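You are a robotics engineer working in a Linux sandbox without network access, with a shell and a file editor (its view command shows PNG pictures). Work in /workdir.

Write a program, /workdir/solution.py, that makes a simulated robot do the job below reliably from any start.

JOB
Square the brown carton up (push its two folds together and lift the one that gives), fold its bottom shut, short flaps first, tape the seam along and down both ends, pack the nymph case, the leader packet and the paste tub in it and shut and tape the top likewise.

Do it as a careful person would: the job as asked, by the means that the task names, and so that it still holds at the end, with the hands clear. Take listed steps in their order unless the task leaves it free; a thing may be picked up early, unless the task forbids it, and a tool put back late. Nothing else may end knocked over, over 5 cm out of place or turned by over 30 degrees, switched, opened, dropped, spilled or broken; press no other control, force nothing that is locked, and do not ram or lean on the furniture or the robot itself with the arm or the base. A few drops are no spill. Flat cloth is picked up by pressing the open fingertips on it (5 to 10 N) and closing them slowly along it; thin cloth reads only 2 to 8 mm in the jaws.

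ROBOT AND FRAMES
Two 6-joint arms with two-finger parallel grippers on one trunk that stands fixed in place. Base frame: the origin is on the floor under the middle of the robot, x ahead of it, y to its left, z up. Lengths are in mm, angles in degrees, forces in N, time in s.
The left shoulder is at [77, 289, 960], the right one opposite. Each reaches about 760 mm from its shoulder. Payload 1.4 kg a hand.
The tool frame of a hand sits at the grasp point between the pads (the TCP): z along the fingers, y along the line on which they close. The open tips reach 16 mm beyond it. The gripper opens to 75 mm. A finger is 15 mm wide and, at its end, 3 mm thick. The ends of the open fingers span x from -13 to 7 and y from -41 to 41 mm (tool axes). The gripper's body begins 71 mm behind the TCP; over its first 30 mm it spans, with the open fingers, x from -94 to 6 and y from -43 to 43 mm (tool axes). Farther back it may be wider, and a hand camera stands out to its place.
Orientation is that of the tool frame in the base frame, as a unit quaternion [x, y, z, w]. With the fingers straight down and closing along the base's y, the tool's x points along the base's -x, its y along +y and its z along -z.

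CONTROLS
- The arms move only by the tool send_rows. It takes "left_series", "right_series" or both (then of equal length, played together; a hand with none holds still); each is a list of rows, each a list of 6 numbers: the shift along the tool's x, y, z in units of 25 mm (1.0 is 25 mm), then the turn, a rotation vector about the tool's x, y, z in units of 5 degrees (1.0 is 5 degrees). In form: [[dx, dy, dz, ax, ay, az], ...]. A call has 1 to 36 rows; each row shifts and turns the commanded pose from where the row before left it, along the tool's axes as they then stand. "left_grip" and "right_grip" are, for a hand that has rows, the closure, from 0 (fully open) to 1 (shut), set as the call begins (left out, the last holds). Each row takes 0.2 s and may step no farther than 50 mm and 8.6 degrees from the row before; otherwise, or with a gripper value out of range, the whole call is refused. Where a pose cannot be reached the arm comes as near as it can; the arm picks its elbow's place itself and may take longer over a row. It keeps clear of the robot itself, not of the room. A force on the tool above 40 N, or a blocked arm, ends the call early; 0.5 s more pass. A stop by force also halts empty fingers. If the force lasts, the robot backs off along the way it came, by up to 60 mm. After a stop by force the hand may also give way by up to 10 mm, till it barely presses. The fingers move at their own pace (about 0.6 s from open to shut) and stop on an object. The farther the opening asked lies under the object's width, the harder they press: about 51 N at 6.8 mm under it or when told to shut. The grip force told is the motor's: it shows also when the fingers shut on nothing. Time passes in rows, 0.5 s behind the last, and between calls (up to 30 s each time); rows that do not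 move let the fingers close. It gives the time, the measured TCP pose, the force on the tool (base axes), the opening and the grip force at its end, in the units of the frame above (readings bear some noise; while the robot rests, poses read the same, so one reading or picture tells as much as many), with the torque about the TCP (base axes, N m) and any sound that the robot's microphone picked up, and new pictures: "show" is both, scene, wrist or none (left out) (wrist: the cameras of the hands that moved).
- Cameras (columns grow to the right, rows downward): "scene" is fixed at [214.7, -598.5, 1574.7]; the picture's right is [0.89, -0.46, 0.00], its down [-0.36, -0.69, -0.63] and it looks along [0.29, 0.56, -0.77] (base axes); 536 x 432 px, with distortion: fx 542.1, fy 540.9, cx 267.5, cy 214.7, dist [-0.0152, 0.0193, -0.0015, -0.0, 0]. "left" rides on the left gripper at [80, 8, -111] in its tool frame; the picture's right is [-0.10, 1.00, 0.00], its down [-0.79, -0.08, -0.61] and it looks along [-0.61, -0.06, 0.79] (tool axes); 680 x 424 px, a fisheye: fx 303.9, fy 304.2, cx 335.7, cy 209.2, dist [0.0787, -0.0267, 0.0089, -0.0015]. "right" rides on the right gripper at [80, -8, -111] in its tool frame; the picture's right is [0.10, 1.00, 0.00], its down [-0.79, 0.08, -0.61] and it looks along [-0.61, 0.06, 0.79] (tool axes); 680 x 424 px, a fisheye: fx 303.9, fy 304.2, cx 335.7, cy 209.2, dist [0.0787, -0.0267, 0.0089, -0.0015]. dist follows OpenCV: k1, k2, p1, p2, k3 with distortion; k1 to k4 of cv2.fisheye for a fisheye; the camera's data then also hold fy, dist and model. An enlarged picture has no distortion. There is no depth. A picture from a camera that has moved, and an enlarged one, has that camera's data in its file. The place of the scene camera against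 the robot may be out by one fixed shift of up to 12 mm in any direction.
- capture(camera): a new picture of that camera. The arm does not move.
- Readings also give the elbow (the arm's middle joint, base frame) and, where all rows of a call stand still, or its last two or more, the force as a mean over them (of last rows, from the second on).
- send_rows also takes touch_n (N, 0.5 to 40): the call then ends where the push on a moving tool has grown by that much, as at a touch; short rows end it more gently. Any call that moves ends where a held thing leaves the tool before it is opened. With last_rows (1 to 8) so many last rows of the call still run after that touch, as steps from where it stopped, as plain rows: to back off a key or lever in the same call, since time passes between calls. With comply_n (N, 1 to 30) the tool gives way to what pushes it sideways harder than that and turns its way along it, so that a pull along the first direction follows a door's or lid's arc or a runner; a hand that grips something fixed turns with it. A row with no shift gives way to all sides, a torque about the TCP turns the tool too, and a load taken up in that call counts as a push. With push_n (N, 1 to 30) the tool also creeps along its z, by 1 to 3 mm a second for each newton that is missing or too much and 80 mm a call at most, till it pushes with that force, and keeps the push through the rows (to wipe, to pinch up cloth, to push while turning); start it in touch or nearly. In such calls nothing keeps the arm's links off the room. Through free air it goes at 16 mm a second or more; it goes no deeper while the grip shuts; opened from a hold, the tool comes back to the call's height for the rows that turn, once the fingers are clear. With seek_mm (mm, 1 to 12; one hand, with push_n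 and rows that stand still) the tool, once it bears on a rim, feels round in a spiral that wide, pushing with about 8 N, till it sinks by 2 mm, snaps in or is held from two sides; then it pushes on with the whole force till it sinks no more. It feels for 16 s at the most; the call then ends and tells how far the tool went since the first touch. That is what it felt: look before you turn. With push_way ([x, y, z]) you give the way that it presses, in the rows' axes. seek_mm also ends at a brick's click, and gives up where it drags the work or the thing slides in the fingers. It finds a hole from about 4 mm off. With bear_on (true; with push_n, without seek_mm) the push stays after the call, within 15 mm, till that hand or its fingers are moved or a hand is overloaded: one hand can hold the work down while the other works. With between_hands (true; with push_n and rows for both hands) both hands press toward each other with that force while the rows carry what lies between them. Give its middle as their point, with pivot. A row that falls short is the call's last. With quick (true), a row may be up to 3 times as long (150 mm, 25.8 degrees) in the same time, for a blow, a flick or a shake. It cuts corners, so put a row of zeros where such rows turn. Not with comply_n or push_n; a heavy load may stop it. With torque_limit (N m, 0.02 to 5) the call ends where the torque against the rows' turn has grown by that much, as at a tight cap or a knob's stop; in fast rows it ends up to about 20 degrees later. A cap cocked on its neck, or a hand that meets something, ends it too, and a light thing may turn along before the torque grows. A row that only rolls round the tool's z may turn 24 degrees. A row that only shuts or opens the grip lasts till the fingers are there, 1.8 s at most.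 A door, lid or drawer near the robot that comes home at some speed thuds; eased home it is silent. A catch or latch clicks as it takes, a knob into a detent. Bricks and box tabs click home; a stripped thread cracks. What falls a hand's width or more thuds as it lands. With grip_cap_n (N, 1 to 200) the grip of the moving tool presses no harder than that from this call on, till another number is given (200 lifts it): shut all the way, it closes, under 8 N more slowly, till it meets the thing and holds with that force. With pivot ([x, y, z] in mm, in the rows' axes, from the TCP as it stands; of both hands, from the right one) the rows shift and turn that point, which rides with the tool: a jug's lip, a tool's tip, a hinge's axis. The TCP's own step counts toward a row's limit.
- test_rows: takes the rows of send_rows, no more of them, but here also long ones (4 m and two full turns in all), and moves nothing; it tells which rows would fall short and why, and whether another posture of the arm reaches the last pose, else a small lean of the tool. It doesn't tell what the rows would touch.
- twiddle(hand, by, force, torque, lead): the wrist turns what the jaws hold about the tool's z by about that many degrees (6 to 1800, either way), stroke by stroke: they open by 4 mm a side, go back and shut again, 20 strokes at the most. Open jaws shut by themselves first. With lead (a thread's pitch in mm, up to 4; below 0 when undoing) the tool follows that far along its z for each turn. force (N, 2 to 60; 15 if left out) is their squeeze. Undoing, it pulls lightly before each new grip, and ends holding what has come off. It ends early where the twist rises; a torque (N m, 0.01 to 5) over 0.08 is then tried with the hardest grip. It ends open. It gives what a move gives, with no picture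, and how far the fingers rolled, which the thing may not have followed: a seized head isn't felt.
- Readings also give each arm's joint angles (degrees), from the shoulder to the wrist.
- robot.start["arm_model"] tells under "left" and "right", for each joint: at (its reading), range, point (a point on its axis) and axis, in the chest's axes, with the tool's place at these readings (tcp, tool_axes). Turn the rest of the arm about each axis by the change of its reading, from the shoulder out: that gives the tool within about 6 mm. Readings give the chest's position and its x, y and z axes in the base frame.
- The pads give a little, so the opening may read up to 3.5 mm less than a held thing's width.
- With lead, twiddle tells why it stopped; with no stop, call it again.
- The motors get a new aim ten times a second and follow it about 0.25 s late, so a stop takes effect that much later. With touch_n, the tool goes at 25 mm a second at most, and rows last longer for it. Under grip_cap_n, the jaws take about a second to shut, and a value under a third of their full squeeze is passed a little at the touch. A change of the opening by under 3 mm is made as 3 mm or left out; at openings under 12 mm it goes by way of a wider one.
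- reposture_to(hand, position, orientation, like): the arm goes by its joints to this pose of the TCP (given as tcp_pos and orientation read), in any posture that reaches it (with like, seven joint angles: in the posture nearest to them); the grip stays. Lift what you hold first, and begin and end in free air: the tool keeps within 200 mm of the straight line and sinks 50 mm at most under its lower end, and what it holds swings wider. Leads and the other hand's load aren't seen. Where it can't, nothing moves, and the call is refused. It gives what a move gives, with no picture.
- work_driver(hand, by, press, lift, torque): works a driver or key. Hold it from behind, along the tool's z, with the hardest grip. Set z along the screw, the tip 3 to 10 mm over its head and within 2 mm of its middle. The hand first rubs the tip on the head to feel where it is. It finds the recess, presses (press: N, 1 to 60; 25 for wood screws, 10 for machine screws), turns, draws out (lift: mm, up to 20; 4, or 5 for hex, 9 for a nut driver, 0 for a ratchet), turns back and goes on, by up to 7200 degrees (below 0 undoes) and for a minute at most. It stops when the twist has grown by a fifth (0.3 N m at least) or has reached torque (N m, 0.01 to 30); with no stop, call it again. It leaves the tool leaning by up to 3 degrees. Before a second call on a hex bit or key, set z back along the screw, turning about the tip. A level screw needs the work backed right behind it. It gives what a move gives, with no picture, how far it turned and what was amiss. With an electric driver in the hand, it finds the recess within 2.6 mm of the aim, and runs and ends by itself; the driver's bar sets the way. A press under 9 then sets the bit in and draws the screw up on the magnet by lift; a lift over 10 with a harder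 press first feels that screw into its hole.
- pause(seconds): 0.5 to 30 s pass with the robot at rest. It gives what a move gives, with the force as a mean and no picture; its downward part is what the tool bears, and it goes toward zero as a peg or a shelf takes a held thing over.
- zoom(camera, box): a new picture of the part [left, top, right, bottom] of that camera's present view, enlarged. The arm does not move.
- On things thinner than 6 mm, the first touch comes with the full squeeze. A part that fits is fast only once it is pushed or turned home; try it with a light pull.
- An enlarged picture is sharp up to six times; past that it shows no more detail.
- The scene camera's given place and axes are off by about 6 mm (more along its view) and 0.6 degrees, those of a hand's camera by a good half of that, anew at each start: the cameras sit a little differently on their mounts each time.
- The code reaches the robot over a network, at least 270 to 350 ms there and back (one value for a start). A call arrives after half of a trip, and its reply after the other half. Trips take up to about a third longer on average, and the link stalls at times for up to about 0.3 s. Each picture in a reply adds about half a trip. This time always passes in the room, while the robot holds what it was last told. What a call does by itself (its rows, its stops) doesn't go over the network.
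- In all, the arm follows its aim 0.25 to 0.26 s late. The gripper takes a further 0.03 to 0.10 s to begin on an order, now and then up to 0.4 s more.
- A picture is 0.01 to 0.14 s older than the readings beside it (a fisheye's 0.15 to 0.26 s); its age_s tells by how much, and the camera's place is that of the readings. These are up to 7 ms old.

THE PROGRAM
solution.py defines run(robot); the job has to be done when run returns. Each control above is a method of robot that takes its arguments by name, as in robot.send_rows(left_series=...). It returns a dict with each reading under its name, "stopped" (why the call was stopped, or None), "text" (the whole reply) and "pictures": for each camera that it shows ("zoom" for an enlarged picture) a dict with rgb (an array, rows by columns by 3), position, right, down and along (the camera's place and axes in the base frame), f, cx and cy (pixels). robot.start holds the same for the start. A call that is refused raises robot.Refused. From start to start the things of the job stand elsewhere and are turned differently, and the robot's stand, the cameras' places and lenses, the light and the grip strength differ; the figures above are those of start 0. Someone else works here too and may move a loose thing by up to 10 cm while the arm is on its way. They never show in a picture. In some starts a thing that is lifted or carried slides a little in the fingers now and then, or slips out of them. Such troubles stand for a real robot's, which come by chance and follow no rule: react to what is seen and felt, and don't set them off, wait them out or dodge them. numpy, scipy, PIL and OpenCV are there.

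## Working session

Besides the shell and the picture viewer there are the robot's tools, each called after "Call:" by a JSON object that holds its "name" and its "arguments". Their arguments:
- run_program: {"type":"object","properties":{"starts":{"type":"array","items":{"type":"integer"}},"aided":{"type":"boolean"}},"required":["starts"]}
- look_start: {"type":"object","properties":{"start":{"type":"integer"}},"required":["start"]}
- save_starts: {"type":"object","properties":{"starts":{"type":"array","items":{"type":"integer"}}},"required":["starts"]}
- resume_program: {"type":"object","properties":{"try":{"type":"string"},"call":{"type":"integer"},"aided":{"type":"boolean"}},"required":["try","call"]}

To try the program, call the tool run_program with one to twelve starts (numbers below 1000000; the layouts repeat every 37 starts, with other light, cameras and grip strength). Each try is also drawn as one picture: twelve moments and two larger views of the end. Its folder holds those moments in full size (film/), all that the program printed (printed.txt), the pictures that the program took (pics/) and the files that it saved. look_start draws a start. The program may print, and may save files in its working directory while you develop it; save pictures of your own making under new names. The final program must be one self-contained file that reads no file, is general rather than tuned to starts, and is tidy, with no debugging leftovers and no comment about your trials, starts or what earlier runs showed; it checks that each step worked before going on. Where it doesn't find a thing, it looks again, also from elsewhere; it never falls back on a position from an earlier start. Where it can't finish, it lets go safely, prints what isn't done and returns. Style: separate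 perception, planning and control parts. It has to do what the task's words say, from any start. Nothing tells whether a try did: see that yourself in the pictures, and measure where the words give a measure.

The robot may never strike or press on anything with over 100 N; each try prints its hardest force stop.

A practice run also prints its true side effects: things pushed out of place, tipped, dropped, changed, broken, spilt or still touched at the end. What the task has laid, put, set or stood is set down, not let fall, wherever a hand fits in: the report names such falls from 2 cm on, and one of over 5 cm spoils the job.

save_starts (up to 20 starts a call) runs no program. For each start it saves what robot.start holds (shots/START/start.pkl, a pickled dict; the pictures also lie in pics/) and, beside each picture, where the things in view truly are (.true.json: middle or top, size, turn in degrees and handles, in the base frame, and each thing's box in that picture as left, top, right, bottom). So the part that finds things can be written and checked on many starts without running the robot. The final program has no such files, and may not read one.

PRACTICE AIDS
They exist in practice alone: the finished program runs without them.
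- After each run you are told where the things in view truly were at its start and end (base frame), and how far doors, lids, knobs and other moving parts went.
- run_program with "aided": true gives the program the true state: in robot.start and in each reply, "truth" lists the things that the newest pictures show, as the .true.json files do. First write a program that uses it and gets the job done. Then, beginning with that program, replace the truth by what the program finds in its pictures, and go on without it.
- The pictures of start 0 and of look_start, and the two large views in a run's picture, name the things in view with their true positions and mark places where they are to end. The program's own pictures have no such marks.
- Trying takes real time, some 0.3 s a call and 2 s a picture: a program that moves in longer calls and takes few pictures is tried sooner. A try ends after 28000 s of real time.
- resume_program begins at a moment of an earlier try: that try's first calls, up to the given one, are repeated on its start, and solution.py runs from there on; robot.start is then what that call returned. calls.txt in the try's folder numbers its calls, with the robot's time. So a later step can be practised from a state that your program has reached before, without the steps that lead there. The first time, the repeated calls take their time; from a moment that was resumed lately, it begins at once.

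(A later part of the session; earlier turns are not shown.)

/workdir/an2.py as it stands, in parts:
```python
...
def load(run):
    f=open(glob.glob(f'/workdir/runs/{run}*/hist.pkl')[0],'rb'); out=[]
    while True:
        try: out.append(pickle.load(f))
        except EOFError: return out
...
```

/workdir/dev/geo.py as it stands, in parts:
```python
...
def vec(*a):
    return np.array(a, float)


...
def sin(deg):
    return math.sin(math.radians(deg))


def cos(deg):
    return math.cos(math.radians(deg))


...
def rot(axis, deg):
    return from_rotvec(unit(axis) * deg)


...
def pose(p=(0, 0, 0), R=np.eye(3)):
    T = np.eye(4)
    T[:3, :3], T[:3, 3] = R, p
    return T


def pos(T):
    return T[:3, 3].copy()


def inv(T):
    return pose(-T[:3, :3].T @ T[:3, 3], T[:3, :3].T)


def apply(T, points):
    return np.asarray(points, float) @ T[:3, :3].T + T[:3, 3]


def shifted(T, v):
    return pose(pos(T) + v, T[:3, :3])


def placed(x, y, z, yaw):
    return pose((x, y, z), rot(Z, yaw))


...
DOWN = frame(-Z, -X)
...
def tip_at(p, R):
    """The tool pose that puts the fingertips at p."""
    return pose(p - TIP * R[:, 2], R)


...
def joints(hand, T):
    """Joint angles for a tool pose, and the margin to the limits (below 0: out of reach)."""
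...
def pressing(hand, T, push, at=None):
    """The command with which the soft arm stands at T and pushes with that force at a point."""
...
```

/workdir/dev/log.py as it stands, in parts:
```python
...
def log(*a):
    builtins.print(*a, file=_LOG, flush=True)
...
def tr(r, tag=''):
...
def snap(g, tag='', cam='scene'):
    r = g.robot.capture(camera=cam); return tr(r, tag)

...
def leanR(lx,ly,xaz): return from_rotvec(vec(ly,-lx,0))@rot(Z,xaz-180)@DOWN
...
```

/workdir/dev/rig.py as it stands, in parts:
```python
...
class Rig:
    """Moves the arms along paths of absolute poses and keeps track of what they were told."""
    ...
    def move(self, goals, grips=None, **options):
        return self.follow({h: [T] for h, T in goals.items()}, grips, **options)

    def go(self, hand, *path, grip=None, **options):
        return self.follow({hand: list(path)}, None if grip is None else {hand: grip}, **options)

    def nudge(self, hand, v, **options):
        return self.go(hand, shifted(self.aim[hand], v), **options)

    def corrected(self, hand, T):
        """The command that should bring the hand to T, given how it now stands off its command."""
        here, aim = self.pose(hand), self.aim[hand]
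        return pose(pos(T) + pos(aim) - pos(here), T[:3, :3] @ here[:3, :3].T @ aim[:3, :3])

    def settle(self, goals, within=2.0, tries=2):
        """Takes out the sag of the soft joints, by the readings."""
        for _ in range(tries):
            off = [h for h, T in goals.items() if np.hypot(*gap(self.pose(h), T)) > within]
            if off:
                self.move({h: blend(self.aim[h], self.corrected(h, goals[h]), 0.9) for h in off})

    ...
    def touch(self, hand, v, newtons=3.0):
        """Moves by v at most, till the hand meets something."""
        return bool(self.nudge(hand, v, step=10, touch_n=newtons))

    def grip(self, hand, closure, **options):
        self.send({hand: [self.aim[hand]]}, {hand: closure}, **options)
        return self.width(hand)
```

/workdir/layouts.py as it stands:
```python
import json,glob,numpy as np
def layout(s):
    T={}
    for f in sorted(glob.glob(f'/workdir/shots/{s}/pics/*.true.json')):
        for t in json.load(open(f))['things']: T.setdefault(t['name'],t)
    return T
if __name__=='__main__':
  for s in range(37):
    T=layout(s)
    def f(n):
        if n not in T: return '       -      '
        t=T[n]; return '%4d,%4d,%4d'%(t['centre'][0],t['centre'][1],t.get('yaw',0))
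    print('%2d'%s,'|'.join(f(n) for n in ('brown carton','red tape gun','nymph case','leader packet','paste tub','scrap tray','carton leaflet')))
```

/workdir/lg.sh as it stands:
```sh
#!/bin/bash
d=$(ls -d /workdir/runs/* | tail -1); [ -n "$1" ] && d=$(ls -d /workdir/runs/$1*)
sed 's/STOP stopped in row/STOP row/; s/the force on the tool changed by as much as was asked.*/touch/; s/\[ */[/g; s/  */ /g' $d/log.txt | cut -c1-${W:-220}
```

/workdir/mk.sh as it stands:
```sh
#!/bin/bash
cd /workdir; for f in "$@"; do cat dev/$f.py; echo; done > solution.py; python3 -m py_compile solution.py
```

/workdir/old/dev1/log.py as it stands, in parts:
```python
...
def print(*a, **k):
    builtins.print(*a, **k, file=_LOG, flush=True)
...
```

```bash
cd /workdir; ls view | head -80; ls runs/00[3-9]*/pics | grep -i zoom | head -40; python3 - <<'E'
from layouts import *
T=layout(0)
for n,t in T.items(): print(n, {k:v for k,v in t.items() if k not in ('name','box')})
E
```

```text
m.png
m0.png
m1.png
z.png
001_zoom.json
001_zoom.png
002_zoom.json
002_zoom.png
003_zoom.json
003_zoom.png
004_zoom.json
004_zoom.png
005_zoom.json
005_zoom.png
006_zoom.json
006_zoom.png
007_zoom.json
007_zoom.png
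008_zoom.json
008_zoom.png
014_zoom.json
014_zoom.png
017_zoom.json
017_zoom.png
020_zoom.json
020_zoom.png
023_zoom.json
023_zoom.png
026_zoom.json
026_zoom.png
029_zoom.json
029_zoom.png
031_zoom.json
031_zoom.png
002_zoom.json
002_zoom.png
005_zoom.json
005_zoom.png
007_zoom.json
007_zoom.png
010_zoom.json
010_zoom.png
012_zoom.json
012_zoom.png
nymph case {'centre': [622.0, -329.0, 743.0], 'size': [96.0, 56.0, 26.0], 'yaw': -147.0, 'tilt': 0, 'foot_top_z': [730.0, 756.0]}
brown carton inside {'top': [495.0, 80.0, 803.0], 'size': [188.0, 128.0], 'yaw': -90.0}
leader packet {'centre': [481.0, -345.0, 744.0], 'size': [80.0, 52.0, 28.0], 'yaw': 33.0, 'tilt': 0, 'foot_top_z': [730.0, 758.0]}
paste tub {'centre': [418.0, -247.0, 746.0], 'size': [45.0, 45.0, 32.0], 'yaw': 153.0, 'tilt': 0, 'foot_top_z': [730.0, 762.0]}
brown carton left bottom flap {'centre': [458.0, 110.0, 738.0], 'handles': [[430.0, 88.0, 739.0]], 'moves': 'turns', 'axis': [0.0, -1.0, 0.03], 'pivot': [493.0, 110.0, 738.0], 'now': 0.0, 'shut_open': [90.0, 0.0]}
brown carton front bottom flap {'centre': [454.0, 80.0, 732.0], 'handles': [[426.0, 112.0, 732.0]], 'moves': 'turns', 'axis': [0.0, 1.0, 0.0], 'pivot': [489.0, 80.0, 732.0], 'now': 0.0, 'shut_open': [90.0, 0.0]}
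brown carton back bottom flap {'centre': [454.0, -60.0, 741.0], 'handles': [[426.0, -92.0, 741.0]], 'moves': 'turns', 'axis': [0.0, -1.0, 0.0], 'pivot': [489.0, -60.0, 741.0], 'now': 0.0, 'shut_open': [90.0, 0.0]}
brown carton left wall {'centre': [535.0, 110.0, 738.0], 'moves': 'turns', 'axis': [-1.0, 0.0, 0.0], 'pivot': [535.0, 40.0, 739.0], 'now': 2.0, 'shut_open': [90.0, 0.0]}
brown carton right bottom flap {'centre': [458.0, -90.0, 734.0], 'handles': [[430.0, -68.0, 733.0]], 'moves': 'turns', 'axis': [0.0, 1.0, -0.03], 'pivot': [493.0, -90.0, 734.0], 'now': -0.0, 'shut_open': [90.0, 0.0]}
brown carton back wall {'centre': [535.0, -60.0, 741.0], 'moves': 'turns', 'axis': [-1.0, 0.0, 0.0], 'pivot': [535.0, -160.0, 739.0], 'now': 178.0, 'shut_open': [90.0, 0.0]}
brown carton left top flap {'centre': [612.0, 110.0, 738.0], 'handles': [[640.0, 110.0, 738.0]], 'moves': 'turns', 'axis': [0.0, 1.0, -0.03], 'pivot': [577.0, 110.0, 738.0], 'now': 0.0, 'shut_open': [90.0, 0.0]}
brown carton right wall {'centre': [535.0, -90.0, 734.0], 'moves': 'turns', 'axis': [-1.0, 0.0, 0.0], 'pivot': [535.0, -20.0, 733.0], 'now': 2.0, 'shut_open': [90.0, 0.0]}
brown carton front top flap {'centre': [616.0, 80.0, 732.0], 'handles': [[644.0, 80.0, 732.0]], 'moves': 'turns', 'axis': [0.0, -1.0, 0.0], 'pivot': [581.0, 80.0, 732.0], 'now': 0.0, 'shut_open': [90.0, 0.0]}
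red tape gun {'centre': [554.0, 315.0, 759.0], 'size': [307.0, 125.0, 58.0], 'yaw': 0.0, 'tilt': 0, 'foot_top_z': [730.0, 788.0], 'handles': [[460.0, 298.0, 759.0]]}
brown carton back top flap {'centre': [616.0, -60.0, 741.0], 'handles': [[644.0, -60.0, 741.0]], 'moves': 'turns', 'axis': [0.0, 1.0, 0.0], 'pivot': [581.0, -60.0, 741.0], 'now': 0.0, 'shut_open': [90.0, 0.0]}
scrap tray {'centre': [560.0, -455.0, 741.0], 'size': [100.0, 80.0, 22.0], 'yaw': -87.0, 'tilt': 0, 'foot_top_z': [730.0, 752.0]}
```

```bash
cd /workdir; python3 montage.py view/m.png 4 0.6 runs/003_start2/pics/00[1-8]_zoom.png; cat montage.py; ls runs/00[3-9]*/pics -d
```

```text
import sys, cv2, numpy as np
def montage(files, out, cols=4, scale=1.0, labels=None):
    ims=[]
    for i,f in enumerate(files):
        im=cv2.imread(f) if isinstance(f,str) else f
        im=cv2.resize(im,None,fx=scale,fy=scale,interpolation=cv2.INTER_AREA if scale<1 else cv2.INTER_CUBIC)
        if labels: cv2.putText(im,str(labels[i]),(3,16),cv2.FONT_HERSHEY_SIMPLEX,0.55,(0,255,255),2)
        ims.append(im)
    h=max(i.shape[0] for i in ims); w=max(i.shape[1] for i in ims)
    rows=(len(ims)+cols-1)//cols
    M=np.zeros((rows*h,cols*w,3),np.uint8)
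    for i,im in enumerate(ims):
        M[(i//cols)*h:(i//cols)*h+im.shape[0],(i%cols)*w:(i%cols)*w+im.shape[1]]=im
    cv2.imwrite(out,M)
if __name__=='__main__':
    out=sys.argv[1]; cols=int(sys.argv[2]); sc=float(sys.argv[3]); fs=sys.argv[4:]
    montage(fs,out,cols,sc,[f.split('/')[-1][:-4] for f in fs])
runs/003_start2/pics
runs/004_start2/pics
runs/005_start2/pics
runs/006_start2/pics
runs/007_start10/pics
runs/008_start10/pics
runs/009_start16/pics
```

View /workdir/view/m.png

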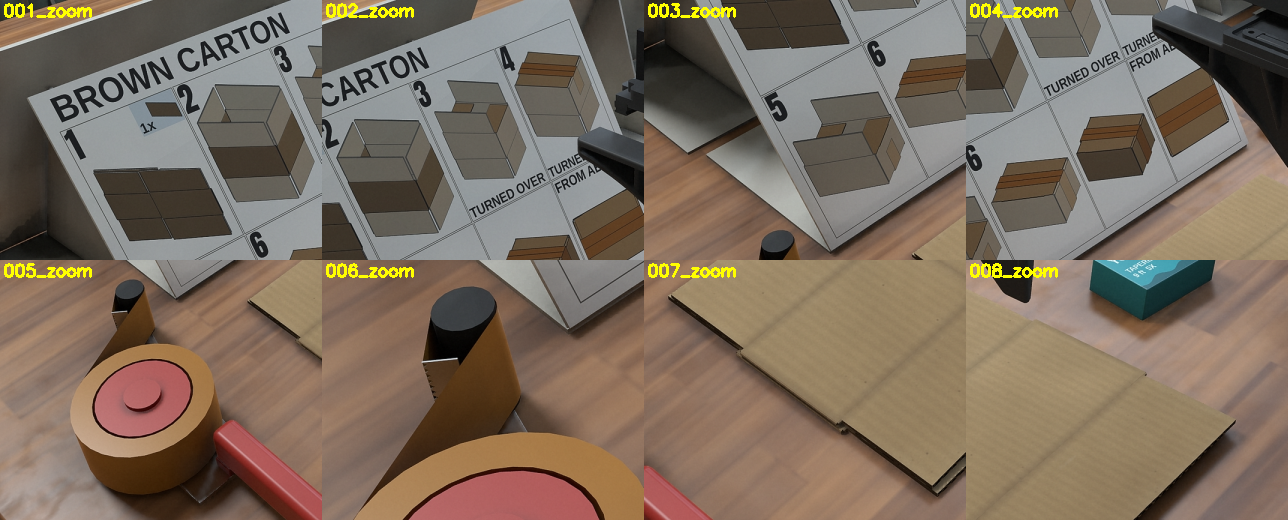

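```bash
cd /workdir; python3 - <<'E'
import pickle,glob
from layouts import *
for d in sorted(glob.glob('runs/01[4-8]*')):
    f=open(d+'/hist.pkl','rb'); n=0
    while True:
        try: h=pickle.load(f)
        except EOFError: break
        ks=[k for k in h['r'] if 'reach' in k]
        if ks and n<1: print(d,h['r']['text'][:700]); n+=1
T=layout(20)
for n in ('brown carton','red tape gun','nymph case','leader packet','paste tub'): print(n,T[n]['centre'],T[n]['yaw'])
E
grep -n "project\|zoom_at" -A8 old/dev1/log.py | head -50
```

```text
runs/016_start20 clock: 153.5
left_tcp_pos: [468.1, 138.0, 983.0]
left_orientation: [0.419, 0.885, 0.11, 0.173]
left_force: [1.0, 0.0, -1.5]
left_moment: [-0.02, -0.06, -0.01]
left_gripper_width: 0.0
left_grip_force: 43.5
left_joint angles: [29.1, 28.3, 0.0, 70.4, 61.9, 103.7, -24.0]
left_elbow: [187.0, 229.1, 1191.9]
left hand out of reach, approached as far as the arm can: row 8 (row 8: the arm would meet the other arm; short by 6.0 mm and 0.0 degrees)
right_tcp_pos: [333.8, 39.9, 984.6]
right_orientation: [0.383, 0.92, 0.08, -0.024]
right_force: [-4.1, -2.7, -1.0]
right_moment: [0.06, -0.01, -0.01]
right_gripper_width: 0.0
right_grip_force: 43.6
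right_joint angles: [43.0, 30.3, 0.0, 66.7, 75.7, 83.8, 88.7
runs/018_start20 clock: 227.6
left_tcp_pos: [437.6, 120.2, 923.3]
left_orientation: [0.41, 0.907, -0.004, 0.096]
left_force: [1.6, -0.8, 1.6]
left_moment: [0.03, 0.02, 0.0]
left_gripper_width: 0.0
left_grip_force: 42.5
left_joint angles: [27.7, 32.2, 0.0, 75.2, 61.6, 90.1, -21.0]
left_elbow: [202.1, 225.1, 1182.9]
left hand out of reach, approached as far as the arm can: row 1 (row 1: the arm would meet the other arm; short by 8.0 mm and 1.0 degrees)
right_tcp_pos: [365.7, 43.1, 922.5]
right_orientation: [0.398, 0.913, 0.084, 0.035]
right_force: [0.2, 0.0, 2.5]
right_moment: [0.02, -0.06, 0.01]
right_gripper_width: 0.0
right_grip_force: 42.9
right_joint angles: [42.7, 32.8, 0.0, 76.3, 60.5, 89.7, 89.8]
right
brown carton [435.0, 180.0, 732.0] -90.0
5:def project(pic, P):
6-    P = np.atleast_2d(np.asarray(P, float)) - np.asarray(pic['position'], float)
7-    c = P @ np.array([pic['right'], pic['down'], pic['along']], float).T
8-    x, y = c[:, 0] / c[:, 2], c[:, 1] / c[:, 2]
9-    d = pic.get('dist')
10-    if d is not None and pic.get('model') == 'fisheye':
11-        r = np.hypot(c[:, 0], c[:, 1]) + 1e-9; t = np.arctan2(r, c[:, 2])
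12-        s = t * (1 + d[0] * t**2 + d[1] * t**4 + d[2] * t**6 + d[3] * t**8) / r
13-        x, y = c[:, 0] * s, c[:, 1] * s
--
18:def zoom_at(robot, pic, cam, P, half):
19:    u, v = project(pic, P)[0]
20-    H, W = pic['rgb'].shape[:2]
21-    a = half * W / H
22-    u = min(max(u, a), W - a); v = min(max(v, half), H - half)
23-    return robot.zoom(camera=cam, box=[int(u - a), int(v - half), int(u + a), int(v + half)])
24-def truth(r):
25-    return {t['name'].replace('brown carton', 'c').replace(' flap', '').replace('bottom', 'b').replace('top', 't'): t for t in r.get('truth', [])}
26-def tr(r, tag=''):
27-    T = truth(r); s = []Traceback (most recent call last):
  File "<stdin>", line 11, in <module>
KeyError: 'red tape gun'
```

```bash
cd /workdir; cat >> dev/log.py <<'E'
def project(pic, P):
    P = np.atleast_2d(np.asarray(P, float)) - np.asarray(pic['position'], float)
    c = P @ np.array([pic['right'], pic['down'], pic['along']], float).T
    x, y = c[:, 0] / c[:, 2], c[:, 1] / c[:, 2]
    d = pic.get('dist')
    if d is not None and pic.get('model') == 'fisheye':
        r = np.hypot(c[:, 0], c[:, 1]) + 1e-9; t = np.arctan2(r, c[:, 2])
        s = t * (1 + d[0] * t**2 + d[1] * t**4 + d[2] * t**6 + d[3] * t**8) / r
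        x, y = c[:, 0] * s, c[:, 1] * s
    return np.c_[pic['cx'] + pic['f'] * x, pic['cy'] + pic['f'] * y]
def zoom_at(g, cam, P, half, tag=''):
    r = g.robot.capture(camera=cam); T = tr(r, tag); pic = r['pictures'][cam]
    u, v = project(pic, P)[0]
    H, W = pic['rgb'].shape[:2]
    a = half * W / H
    u = min(max(u, a), W - a); v = min(max(v, half), H - half)
    g.robot.zoom(camera=cam, box=[int(u - a), int(v - half), int(u + a), int(v + half)])
    return T
def gunT(s,z,al):
    u=-(cos(al)*X+sin(al)*Z); v=-sin(al)*X+cos(al)*Z
    return pose((s,0,z),np.column_stack([u,v,np.cross(u,v)]))
def gunG(lam,gu=-195): return pose((gu,33.5,-3),rot(Y,-lam)@DOWN@rot(Z,180))
def gun_lying(T):
    t=T['red tape gun']; return placed(*t['centre'],t['yaw'])@pose((141.5,-50.5,0))
E
cat > dev/x.py <<'E'
def run(robot):
    g=Rig(robot)
    g.move({'left':pose((300,400,980),leanR(20,0,180)),'right':pose((300,-300,1000),DOWN)})
    T=snap(g,'',cam='left'); U=gun_lying(T); log(pos(U))
    N=pose((-200,33.5,-3),rot(Y,-10)@DOWN)
    g.go('left',shifted(U@N,vec(0,0,70)),grip=0.2); g.settle({'left':shifted(U@N,vec(0,0,70))})
    g.go('left',g.corrected('left',U@N),step=20); g.grip('left',1)
    about=pose((-130,50,0))
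    path=[shifted(U@about@pose(R=rot(Z,a))@inv(about)@N,vec(0,0,12)) for a in np.linspace(0,-62,6)]
    g.go('left',*path,step=20,turn=5); g.nudge('left',vec(0,0,-12)); g.grip('left',0.2)
    g.nudge('left',vec(0,0,80)); T=snap(g,'turned',cam='left'); U=gun_lying(T)
    G=gunG(5)
    up=shifted(U@G,vec(0,0,80)); log(joints('left',up))
    mid=pose(pos(up),DOWN)
    g.go('left',mid,up); g.settle({'left':up})
    g.go('left',g.corrected('left',U@G),step=20); g.grip('left',1); snap(g,'gripped',cam='left')
    g.nudge('left',vec(0,0,150),step=15); snap(g,'lifted',cam='left')
    C=placed(420,130,756,35)
    goal=C@gunT(-50,90,90)@G
    log(joints('left',goal))
    g.go('left',pose((330,330,1030),g.aim['left'][:3,:3]),goal,step=20,turn=5); g.settle({'left':goal}); snap(g,'vertical')
    R=tip_at(vec(440,0,742),leanR(0,45,90))
    g.go('right',shifted(R,vec(0,0,80)),grip=1); g.touch('right',vec(0,0,-95),8)
    zoom_at(g,'right',apply(C,(-50,0,60)),100)
E
./mk.sh geo log rig x
```

```text
(no output)
```

Call:
{"name": "run_program", "arguments": {"starts": [20], "aided": true}}

```text
start 20: the program ran to its end; ended at 53 s after 27 calls; force stops 0; side effects: swap gun is still touched; picture: runs/019_start20/film.png
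truly, at the start (base frame, mm): brown carton middle [435.0, 180.0, 732.0], turned -90.0 degrees; nymph case middle [571.0, -183.0, 743.0], turned -118.0 degrees; brown carton inside top [395.0, 180.0, 803.0], turned -90.0 degrees; leader packet middle [448.0, -245.0, 744.0], turned -86.0 degrees; paste tub middle [355.0, -228.0, 746.0], turned 38.0 degrees; spool nut middle [460.0, -555.0, 775.0], turned -90.0 degrees; reel spool middle [460.0, -555.0, 759.0], turned -130.0 degrees; reel frame middle [466.0, -555.0, 754.0], turned -90.0 degrees; scrap tray middle [460.0, -355.0, 741.0], turned -87.0 degrees; brown carton front bottom flap middle [354.0, 180.0, 732.0], turned to 0.0 degrees (shut 90.0, open 0.0); brown carton left bottom flap middle [358.0, 210.0, 738.0], turned to 0.0 degrees (shut 90.0, open 0.0); brown carton back bottom flap middle [354.0, 40.0, 741.0], turned to 0.0 degrees (shut 90.0, open 0.0); brown carton right bottom flap middle [358.0, 10.0, 734.0], turned to -0.0 degrees (shut 90.0, open 0.0); brown carton left wall middle [435.0, 210.0, 738.0], turned to 2.0 degrees (shut 90.0, open 0.0); brown carton back wall middle [435.0, 40.0, 741.0], turned to 178.0 degrees (shut 90.0, open 0.0); brown carton right wall middle [435.0, 10.0, 734.0], turned to 2.0 degrees (shut 90.0, open 0.0)
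truly, at the end (base frame, mm): brown carton middle [434.0, 173.0, 732.0], turned -91.0 degrees; nymph case middle [571.0, -183.0, 743.0], turned -118.0 degrees; brown carton inside top [395.0, 174.0, 803.0], turned -91.0 degrees; leader packet middle [448.0, -245.0, 744.0], turned -86.0 degrees; paste tub middle [355.0, -228.0, 746.0], turned 38.0 degrees; brown carton back wall middle [432.0, 33.0, 741.0], turned to 178.0 degrees (shut 90.0, open 0.0); red tape gun middle [332.0, 66.0, 980.0], turned -39.0 degrees; brown carton back top flap middle [514.0, 32.0, 741.0], turned to 0.0 degrees (shut 90.0, open 0.0); brown carton back bottom flap middle [351.0, 34.0, 741.0], turned to 0.0 degrees (shut 90.0, open 0.0); brown carton front top flap middle [516.0, 172.0, 732.0], turned to 0.0 degrees (shut 90.0, open 0.0); brown carton front bottom flap middle [353.0, 174.0, 732.0], turned to 0.0 degrees (shut 90.0, open 0.0); brown carton left wall middle [435.0, 203.0, 738.0], turned to 2.0 degrees (shut 90.0, open 0.0); brown carton left top flap middle [512.0, 202.0, 738.0], turned to 0.1 degrees (shut 90.0, open 0.0); brown carton left bottom flap middle [357.0, 204.0, 738.0], turned to 0.0 degrees (shut 90.0, open 0.0); carton leaflet middle [699.0, 110.0, 863.0], turned -90.0 degrees; scrap tray middle [460.0, -355.0, 741.0], turned -87.0 degrees
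truly, parts that move: brown carton front bottom flap turns from 90 (shut) to 0 (open) degrees: 0 at the start, 0 to 0 on the way, 0 at the end; brown carton left bottom flap turns from 90 (shut) to 0 (open) degrees: 0 at the start, 0 to 0 on the way, 0 at the end; brown carton back bottom flap turns from 90 (shut) to 0 (open) degrees: 0 at the start, 0 to 0 on the way, 0 at the end; brown carton right bottom flap turns from 90 (shut) to 0 (open) degrees: -0 at the start, -0 to -0 on the way, -0 at the end; brown carton left wall turns from 90 (shut) to 0 (open) degrees: 2 at the start, 2 to 2 on the way, 2 at the end; brown carton back wall turns from 90 (shut) to 0 (open) degrees: 178 at the start, 178 to 178 on the way, 178 at the end; brown carton right wall turns from 90 (shut) to 0 (open) degrees: 2 at the start, 2 to 2 on the way, 2 at the end; brown carton left top flap turns from 90 (shut) to 0 (open) degrees: 0 at the start, 0 to 0.1 on the way, 0.1 at the end
```

```bash
cd /workdir; W=150 ./lg.sh; d=$(ls -d runs/* | tail -1); ls $d/pics; python3 montage.py view/m.png 3 0.7 $(ls $d/pics/*.png | tail -6)
```

```text
#1 t2 l 296,402,981 d-4,2,1 r0,1,2 F0,-1,0 w75 m30 r 301,-300,998 d1,0,-2 r0,0,1 F-1,0,-2 w75 m8 
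 T walls 2/-/- | b l/r/f/b 0/-0/0/- | t l/r/f/b 0/-/0/- | c=435,180,732 y-90 t0 | gun=454,415,759 y0 t0
[595.5 364.5 759. ]
#2 t5 l 392,396,826 d-3,-2,0 r-1,0,-1 F-2,0,0 w60 m52 
#3 t6 l 397,399,826 d-1,-1,1 r-1,0,-1 F-3,-1,0 w60 m52 
#4 t7 l 393,397,757 d-4,-2,2 r-1,1,-1 F0,1,2 w60 m62 
#5 t9 l 396,398,756 d-1,-1,1 r0,0,-1 F-4,0,2 w22 m62 
#6 t13 l 419,469,768 d1,1,0 r0,0,2 F-1,-1,0 w22 m33 
#7 t14 l 417,465,758 d-1,-4,2 r-2,0,1 F0,1,3 w22 m33 
#8 t16 l 417,464,758 d-1,-4,2 r-2,0,1 F-1,0,0 w60 m33 
#9 t17 l 421,470,833 d3,1,-3 r0,-1,1 F0,0,-1 w60 m33 
 T turned walls 2/-/- | b l/r/f/b 0/-0/0/- | t l/r/f/b 0/-/0/- | c=435,173,732 y-91 t0 | gun=460,426,759 y-61 t0
(array([-33.1, 33.9, 95.1, 51.4, 85. , 85.9]), np.float64(32.09632815065012))
#10 t23 l 415,464,834 d-4,0,-2 r0,1,-2 F3,2,0 w60 m32 
#11 t24 l 420,465,835 d-3,0,-2 r0,1,-1 F1,0,-1 w60 m30 
#12 t26 l 420,464,761 d-2,0,2 r0,1,0 F0,0,1 w60 m31 
#13 t27 l 421,464,760 d-1,0,2 r0,0,0 F0,1,4 w22 m31 
 T gripped walls 2/-/- | b l/r/f/b 0/-0/0/- | t l/r/f/b 0/-/0/- | c=435,173,732 y-91 t0 | gun=462,427,759 y-61 t1
#14 t31 l 421,470,901 d-2,5,-8 r1,1,0 F0,-1,-6 w22 m23 
 T lifted walls 2/-/- | b l/r/f/b 0/-0/0/- | t l/r/f/b 0/-/0/- | c=435,173,732 y-91 t0 | gun=459,431,897 y-60 t2
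(array([23.6, -24.4, 149.9, -29.7, 58.8, -3. ]), np.float64(25.079757851109292))
#15 t39 l 340,165,1015 d-6,9,-22 r3,5,1 F0,0,-3 w22 m27 
#16 t42 l 351,86,1018 d-2,6,-23 r2,5,2 F-2,1,-5 w22 m25 
#17 t43 l 353,79,1037 d-2,5,-25 r2,5,1 F-1,1,-4 w22 m26 
#18 t44 l 353,78,1041 d-3,3,-25 r3,5,0 F-1,0,-7 w22 m26 
 T vertical walls 2/2/178 | b l/r/f/b 0/-0/0/0 | t l/r/f/b -/-0/-/0 | c=435,173,732 y-91 t0 | gun=337,64,989 y-30 t93
#19 t48 r 434,-15,832 d-6,-4,-2 r-1,0,1 F0,0,1 w0 m0 
#20 t52 r 439,-12,762 d-1,0,-2 r0,1,0 F2,-1,3 w0 m0 touch 
 T walls 2/-/178 | b l/r/f/b 0/-/0/0 | t l/r/f/b 0/-/0/0 | c=434,173,732 y-91 t0 | gun=332,66,980 y-39 t91
000_left.json
000_left.png
000_right.json
000_right.png
000_scene.json
000_scene.png
002_left.json
002_left.png
013_left.json
013_left.png
019_left.json
019_left.png
022_left.json
022_left.png
029_scene.json
029_scene.png
033_right.json
033_right.png
034_zoom.json
034_zoom.png
```

View /workdir/view/m.png

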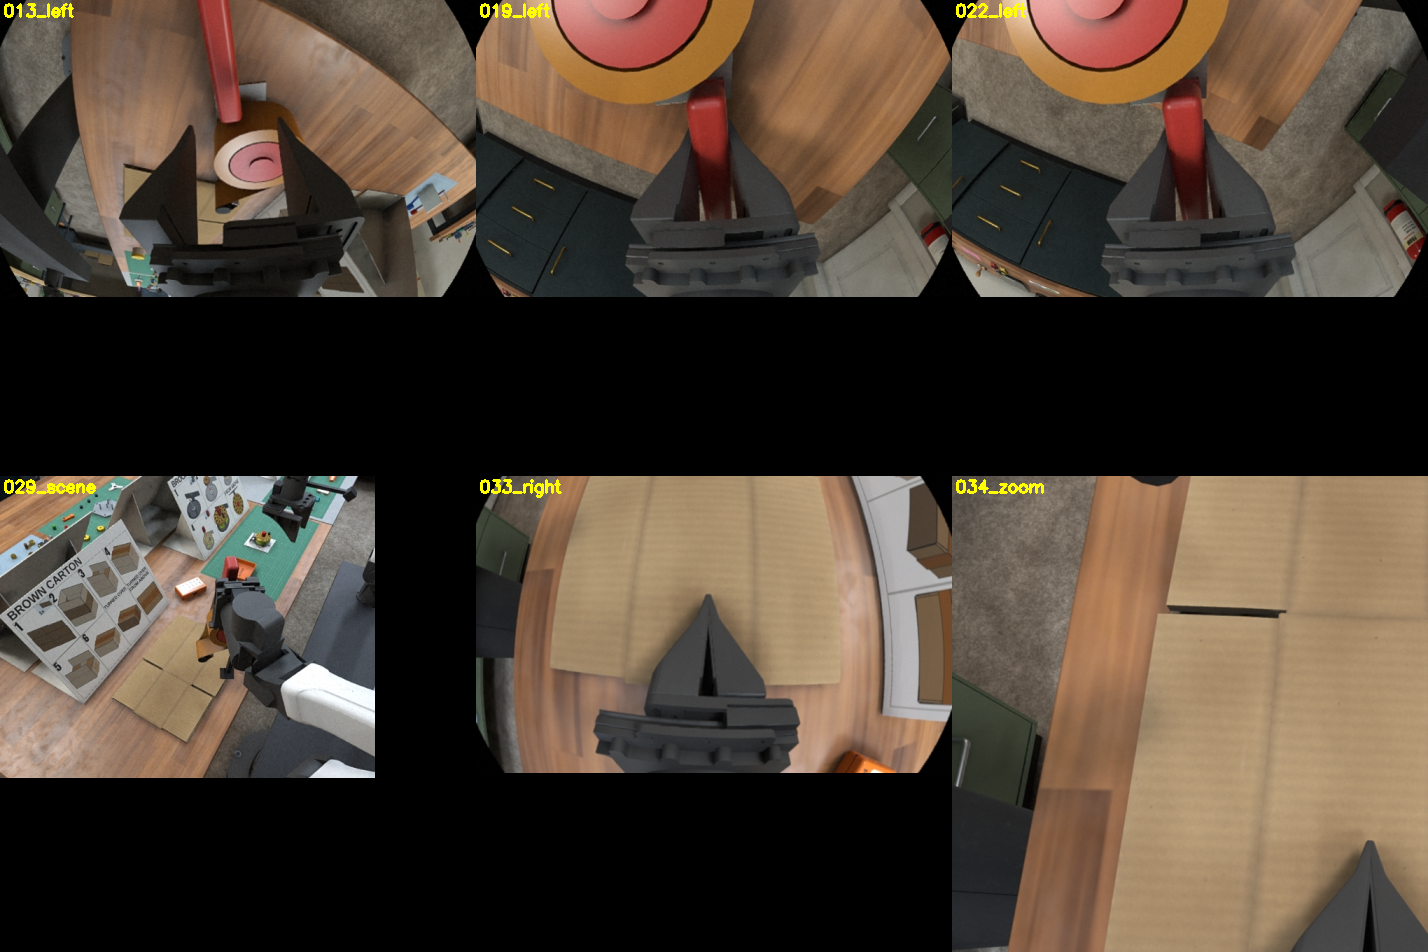

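```bash
cd /workdir; tail -3 runs/019_start20/calls.txt | cut -c1-150; cat > dev/x.py <<'E'
def run(robot):
    g=Rig(robot); G=gunG(5)
    C=placed(430,130,742+12,35)
    def rol(): return apply(inv(C)@g.pose('left')@inv(G),(0,0,0))
    def see(tag): log('roller',rol()); zoom_at(g,'scene',apply(C,rol()+vec(-10,0,10)),50,tag)
    goal=C@gunT(-40,30,92)@G
    g.go('left',shifted(goal,vec(0,0,25))); g.settle({'left':goal},tries=3); see('above')
    g.touch('left',vec(0,0,-45),4); see('touch')
    S=C[:3,0]
    g.nudge('left',S*30,step=5); see('light')
    g.nudge('left',vec(0,0,-25),step=5); see('press')
    g.nudge('left',S*40,step=5); see('pull')
    g.nudge('left',S*30,step=5); see('pull')
    g.nudge('left',vec(0,0,70),step=5); see('lift')
E
./mk.sh geo log rig x
```

```text
25 52.4 s send_rows
26 52.7 s capture
27 53.1 s zoom
```

Call:
{"name": "resume_program", "arguments": {"try": "019_start20", "call": 27, "aided": true}}

```text
start 20: the program ran to its end; ended at 78 s after 24 calls; force stops 0; side effects: swap gun is still touched; picture: runs/020_start20/film.png
truly, at the start (base frame, mm): brown carton middle [435.0, 180.0, 732.0], turned -90.0 degrees; nymph case middle [571.0, -183.0, 743.0], turned -118.0 degrees; brown carton inside top [395.0, 180.0, 803.0], turned -90.0 degrees; leader packet middle [448.0, -245.0, 744.0], turned -86.0 degrees; paste tub middle [355.0, -228.0, 746.0], turned 38.0 degrees; spool nut middle [460.0, -555.0, 775.0], turned -90.0 degrees; reel spool middle [460.0, -555.0, 759.0], turned -130.0 degrees; reel frame middle [466.0, -555.0, 754.0], turned -90.0 degrees; scrap tray middle [460.0, -355.0, 741.0], turned -87.0 degrees; brown carton front bottom flap middle [354.0, 180.0, 732.0], turned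 to 0.0 degrees (shut 90.0, open 0.0); brown carton left bottom flap middle [358.0, 210.0, 738.0], turned to 0.0 degrees (shut 90.0, open 0.0); brown carton back bottom flap middle [354.0, 40.0, 741.0], turned to 0.0 degrees (shut 90.0, open 0.0); brown carton right bottom flap middle [358.0, 10.0, 734.0], turned to -0.0 degrees (shut 90.0, open 0.0); brown carton left wall middle [435.0, 210.0, 738.0], turned to 2.0 degrees (shut 90.0, open 0.0); brown carton back wall middle [435.0, 40.0, 741.0], turned to 178.0 degrees (shut 90.0, open 0.0); brown carton right wall middle [435.0, 10.0, 734.0], turned to 2.0 degrees (shut 90.0, open 0.0)
truly, at the end (base frame, mm): brown carton middle [434.0, 173.0, 732.0], turned -91.0 degrees; nymph case middle [571.0, -183.0, 743.0], turned -118.0 degrees; brown carton inside top [395.0, 174.0, 803.0], turned -91.0 degrees; leader packet middle [448.0, -245.0, 744.0], turned -86.0 degrees; paste tub middle [355.0, -228.0, 746.0], turned 38.0 degrees; brown carton back wall middle [432.0, 33.0, 741.0], turned to 178.0 degrees (shut 90.0, open 0.0); red tape gun middle [437.0, 121.0, 934.0], turned -13.0 degrees; brown carton back top flap middle [514.0, 32.0, 741.0], turned to 0.0 degrees (shut 90.0, open 0.0); brown carton back bottom flap middle [351.0, 34.0, 741.0], turned to 0.0 degrees (shut 90.0, open 0.0); brown carton front top flap middle [516.0, 172.0, 732.0], turned to 0.0 degrees (shut 90.0, open 0.0); brown carton front bottom flap middle [353.0, 174.0, 732.0], turned to 0.0 degrees (shut 90.0, open 0.0); brown carton left wall middle [435.0, 203.0, 738.0], turned to 2.0 degrees (shut 90.0, open 0.0); brown carton left top flap middle [512.0, 202.0, 738.0], turned to 0.4 degrees (shut 90.0, open 0.0); brown carton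 left bottom flap middle [357.0, 204.0, 738.0], turned to 0.0 degrees (shut 90.0, open 0.0); carton leaflet middle [699.0, 110.0, 863.0], turned -90.0 degrees; scrap tray middle [460.0, -355.0, 741.0], turned -87.0 degrees
truly, parts that move: brown carton front bottom flap turns from 90 (shut) to 0 (open) degrees: 0 at the start, 0 to 0 on the way, 0 at the end; brown carton left bottom flap turns from 90 (shut) to 0 (open) degrees: 0 at the start, 0 to 0 on the way, 0 at the end; brown carton back bottom flap turns from 90 (shut) to 0 (open) degrees: 0 at the start, 0 to 0 on the way, 0 at the end; brown carton right bottom flap turns from 90 (shut) to 0 (open) degrees: -0 at the start, -0 to -0 on the way, -0 at the end; brown carton left wall turns from 90 (shut) to 0 (open) degrees: 2 at the start, 2 to 2 on the way, 2 at the end; brown carton back wall turns from 90 (shut) to 0 (open) degrees: 178 at the start, 178 to 178 on the way, 178 at the end; brown carton right wall turns from 90 (shut) to 0 (open) degrees: 2 at the start, 2 to 2 on the way, 2 at the end; brown carton left top flap turns from 90 (shut) to 0 (open) degrees: 0 at the start, 0 to 0.4 on the way, 0.4 at the end
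```

```bash
cd /workdir; W=400 ./lg.sh | sed 's/walls.*| c=/c=/'; d=$(ls -d runs/* | tail -1); python3 montage.py view/m.png 4 0.6 $(ls $d/pics/*zoom.png | tail -8)
```

```text
#1 t54 l 362,84,985 d-4,3,-18 r2,5,1 F0,0,-4 w22 m20 
#2 t55 l 369,81,982 d-1,2,-15 r1,4,1 F0,-1,-2 w22 m17 
#3 t56 l 369,80,986 d2,1,-7 r0,2,1 F-1,0,-3 w22 m17 
#4 t57 l 367,80,984 d3,-1,-1 r0,1,0 F0,0,-3 w22 m16 
roller [-35.8 -8. 37.2]
 T above c=434,173,732 y-91 t0 | gun=355,65,933 y-14 t95
#5 t61 l 370,79,942 d6,-2,2 r0,0,0 F-1,0,-1 w22 m12 
roller [-32.5 -11.3 -4. ]
 T touch c=434,173,732 y-91 t0 | gun=359,64,892 y-12 t96
#6 t64 l 394,96,943 d5,-2,2 r0,0,1 F-3,0,-2 w22 m16 
roller [-3.3 -12.2 -3.6]
 T light c=434,173,732 y-91 t0 | gun=383,80,892 y-13 t96
#7 t66 l 400,94,936 d11,-5,21 r-1,-5,0 F-1,0,3 w22 m6 
roller [13.1 -29.7 -6.2]
 T press c=434,173,732 y-91 t0 | gun=394,77,887 y-12 t100
#8 t70 l 431,114,936 d9,-6,21 r-1,-5,0 F-2,-1,2 w22 m10 
roller [50.4 -30.2 -6.2]
 T pull c=434,173,732 y-91 t0 | gun=425,98,886 y-11 t99
#9 t73 l 457,133,936 d11,-5,20 r-1,-5,0 F-2,-1,1 w22 m13 
roller [82.2 -28.3 -6.7]
 T pull c=434,173,732 y-91 t0 | gun=451,117,886 y-10 t99
#10 t77 l 449,136,987 d3,-3,2 r-1,0,0 F-1,0,-7 w22 m31 
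roller [63.9 -11.6 40.5]
 T lift c=434,173,732 y-91 t0 | gun=437,121,934 y-13 t95
```

View /workdir/view/m.png

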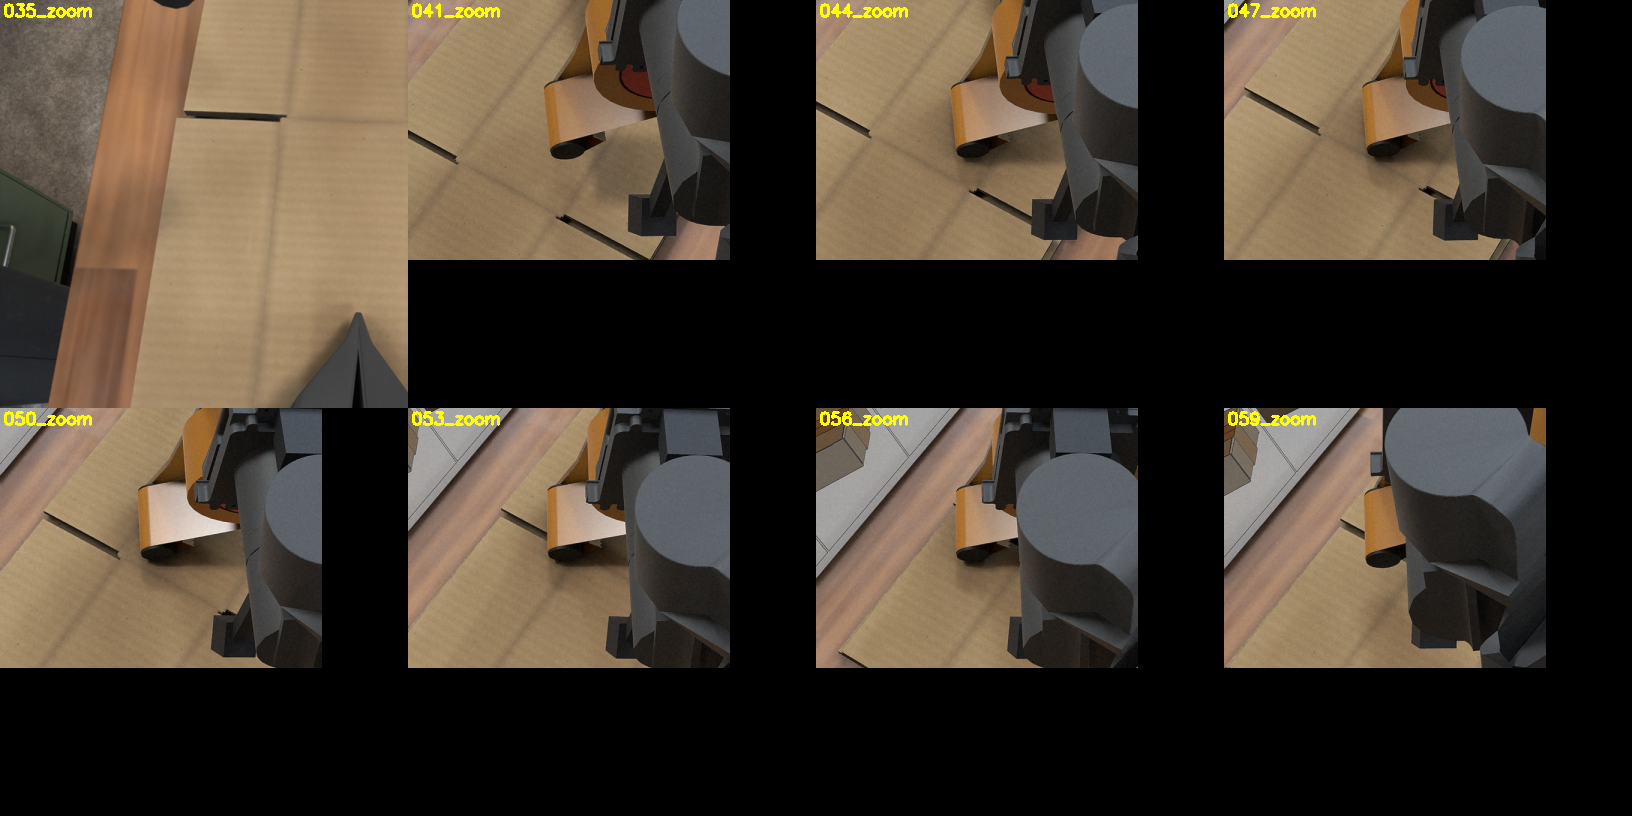

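```bash
cd /workdir; cat > dev/x.py <<'E'
def run(robot):
    g=Rig(robot); G=gunG(5)
    C=placed(445,203,740+12,10)
    def rol(): return apply(inv(C)@g.pose('left')@inv(G),(0,0,0))
    def see(tag): log('roller',rol()); zoom_at(g,'scene',apply(C,rol()+vec(-10,0,10)),50,tag)
    def at(s,z,al,F):
        U=C@pose(R=rot(X,4))@gunT(s,z,al)
        return pressing('left',U@G,vec(0,0,-F),pos(U))
    g.go('left',at(-30,40,80,-4)); see('above')
    g.go('left',at(-30,-3,80,0),step=10)
    g.go('left',at(-30,-3,80,14),step=5); see('press')
    g.go('left',at(10,-3,80,14),step=5); see('pull')
    g.go('left',at(10,-3,110,14),step=5,turn=4); 
    g.go('left',at(40,-3,110,14),step=5,turn=4); see('pull')
    g.go('left',at(40,-3,60,14),step=5,turn=4); 
    g.go('left',at(70,-3,60,14),step=5,turn=4); see('pull')
    g.go('left',at(70,60,60,-4),step=5,turn=4); see('lift')
E
./mk.sh geo log rig x; python3 - <<'E'
from clear import *
C=placed(445,203,752,10)
for s,al in ((-30,80),(10,110),(70,60)): print(joints('left',C@gunT(s,0,al)@gunG(5)))
E
```

```text
(array([ -9.4,  23.7, 108.7,  50.9,   4.9, -83.2]), np.float64(2.931681630064446))
(array([ -9.2,   4.8, 144.3,   2.9,   5.3, -81.9]), np.float64(3.3267143782443327))
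(array([ -9.6,  80.1,  13.8, 112.2,   4.8, -86. ]), -34.425416453083585)
```

Call:
{"name": "resume_program", "arguments": {"try": "019_start20", "call": 27, "aided": true}}

```text
start 20: the program ran to its end; ended at 89 s after 22 calls; force stops 0; side effects: swap gun is still touched; picture: runs/021_start20/film.png
truly, at the start (base frame, mm): brown carton middle [435.0, 180.0, 732.0], turned -90.0 degrees; nymph case middle [571.0, -183.0, 743.0], turned -118.0 degrees; brown carton inside top [395.0, 180.0, 803.0], turned -90.0 degrees; leader packet middle [448.0, -245.0, 744.0], turned -86.0 degrees; paste tub middle [355.0, -228.0, 746.0], turned 38.0 degrees; spool nut middle [460.0, -555.0, 775.0], turned -90.0 degrees; reel spool middle [460.0, -555.0, 759.0], turned -130.0 degrees; reel frame middle [466.0, -555.0, 754.0], turned -90.0 degrees; scrap tray middle [460.0, -355.0, 741.0], turned -87.0 degrees; brown carton front bottom flap middle [354.0, 180.0, 732.0], turned to 0.0 degrees (shut 90.0, open 0.0); brown carton left bottom flap middle [358.0, 210.0, 738.0], turned to 0.0 degrees (shut 90.0, open 0.0); brown carton back bottom flap middle [354.0, 40.0, 741.0], turned to 0.0 degrees (shut 90.0, open 0.0); brown carton right bottom flap middle [358.0, 10.0, 734.0], turned to -0.0 degrees (shut 90.0, open 0.0); brown carton left wall middle [435.0, 210.0, 738.0], turned to 2.0 degrees (shut 90.0, open 0.0); brown carton back wall middle [435.0, 40.0, 741.0], turned to 178.0 degrees (shut 90.0, open 0.0); brown carton right wall middle [435.0, 10.0, 734.0], turned to 2.0 degrees (shut 90.0, open 0.0)
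truly, at the end (base frame, mm): nymph case middle [571.0, -183.0, 743.0], turned -118.0 degrees; brown carton inside top [380.0, 167.0, 803.0], turned -87.0 degrees; leader packet middle [448.0, -245.0, 744.0], turned -86.0 degrees; paste tub middle [355.0, -228.0, 746.0], turned 38.0 degrees; brown carton back wall middle [428.0, 30.0, 741.0], turned to 178.0 degrees (shut 90.0, open 0.0); red tape gun middle [574.0, 209.0, 890.0], turned 166.0 degrees; brown carton back top flap middle [509.0, 34.0, 741.0], turned to 0.0 degrees (shut 90.0, open 0.0); brown carton back bottom flap middle [347.0, 25.0, 741.0], turned to 0.0 degrees (shut 90.0, open 0.0); carton leaflet middle [708.0, 109.0, 863.0], turned -92.0 degrees; brown carton front top flap middle [501.0, 174.0, 732.0], turned to -0.1 degrees (shut 90.0, open 0.0); brown carton front bottom flap middle [339.0, 165.0, 732.0], turned to 0.1 degrees (shut 90.0, open 0.0); brown carton left wall middle [418.0, 200.0, 738.0], turned to 2.0 degrees (shut 90.0, open 0.0); brown carton left top flap middle [496.0, 204.0, 738.0], turned to 0.5 degrees (shut 90.0, open 0.0); brown carton left bottom flap middle [341.0, 195.0, 738.0], turned to 0.0 degrees (shut 90.0, open 0.0); scrap tray middle [460.0, -355.0, 741.0], turned -87.0 degrees; travel vise leaflet middle [907.0, 120.0, 863.0], turned 90.0 degrees
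truly, parts that move: brown carton front bottom flap turns from 90 (shut) to 0 (open) degrees: 0 at the start, 0 to 0.1 on the way, 0.1 at the end; brown carton left bottom flap turns from 90 (shut) to 0 (open) degrees: 0 at the start, 0 to 0 on the way, 0 at the end; brown carton back bottom flap turns from 90 (shut) to 0 (open) degrees: 0 at the start, 0 to 0 on the way, 0 at the end; brown carton right bottom flap turns from 90 (shut) to 0 (open) degrees: -0 at the start, -0 to -0 on the way, -0 at the end; brown carton left wall turns from 90 (shut) to 0 (open) degrees: 2 at the start, 2 to 2 on the way, 2 at the end; brown carton back wall turns from 90 (shut) to 0 (open) degrees: 178 at the start, 178 to 178 on the way, 178 at the end; brown carton right wall turns from 90 (shut) to 0 (open) degrees: 2 at the start, 2 to 2 on the way, 2 at the end; brown carton back top flap turns from 90 (shut) to 0 (open) degrees: 0 at the start, 0 to 0 on the way, 0 at the end
```

```bash
cd /workdir; W=400 ./lg.sh | sed 's/walls.*| c=/c=/'; d=$(ls -d runs/* | tail -1); python3 montage.py view/m.png 3 0.6 $(ls $d/pics/*zoom.png | tail -6)
```

```text
#1 t55 l 442,180,1005 d23,4,7 r3,-4,3 F0,0,-4 w22 m5 
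roller [10. -6.5 56.4]
 T above c=434,173,732 y-91 t0 | gun=403,173,945 y171 t88
#2 t58 l 426,179,955 d7,-2,8 r0,-2,1 F0,0,-3 w22 m7 
#3 t60 l 428,180,951 d10,-13,36 r-7,-6,-2 F-1,2,14 w22 m16 
roller [-10.8 -2.8 1.9]
 T press c=434,173,732 y-91 t0 | gun=403,175,897 y162 t88
#4 t63 l 464,186,951 d8,-14,38 r-8,-5,-2 F-4,0,12 w22 m16 
roller [23.1 -4.3 1.9]
 T pull c=434,173,732 y-91 t0 | gun=438,179,898 y169 t88
#5 t71 l 363,169,919 d38,-9,36 r-2,-23,-5 F2,0,8 w22 m15 
#6 t73 l 391,174,921 d37,-9,39 r-3,-22,-4 F-2,-1,12 w22 m15 
roller [28. -2.8 -8.6]
 T pull c=434,173,732 y-91 t0 | gun=393,174,868 y17 t88
#7 t82 l 549,200,938 d20,-13,47 r-7,-10,-2 F-2,0,13 w22 m15 
#8 t84 l 584,206,942 d11,-15,49 r-9,-5,-1 F-1,-2,12 w22 m15 
#9 t86 l 601,214,929 d-1,-12,35 r-5,-2,0 F1,1,10 w22 m-8 
roller [140.5 12.4 -18.6]
 T pull c=420,169,732 y-87 t0 | gun=576,215,890 y157 t84
#10 t88 l 604,212,944 d24,7,-63 r7,-22,-1 F3,0,5 w22 m-22 
roller [153.1 -1.4 -4.5]
 T lift walls 2/-/178 | b l/r/f/b 0/-/0/0 | t l/r/f/b 0/-/-0/0 | gun=574,209,890 y166 t86
```

View /workdir/view/m.png

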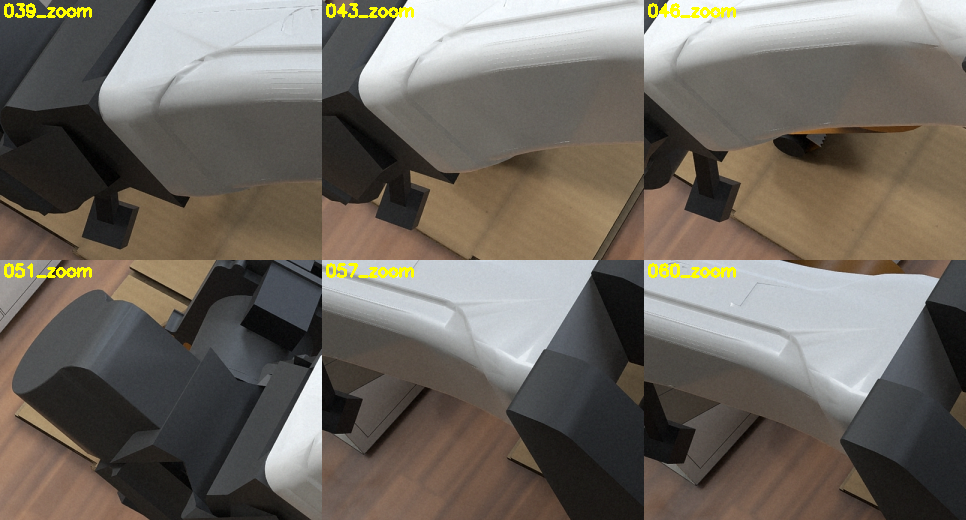

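```bash
cd /workdir; ls runs/021_start20/film | tail -4; python3 montage.py view/m.png 2 0.8 $(ls runs/021_start20/film/*.png | tail -2)
```

```text
08_86s.png
09_86s.png
10_89s.png
11_89s.png
```

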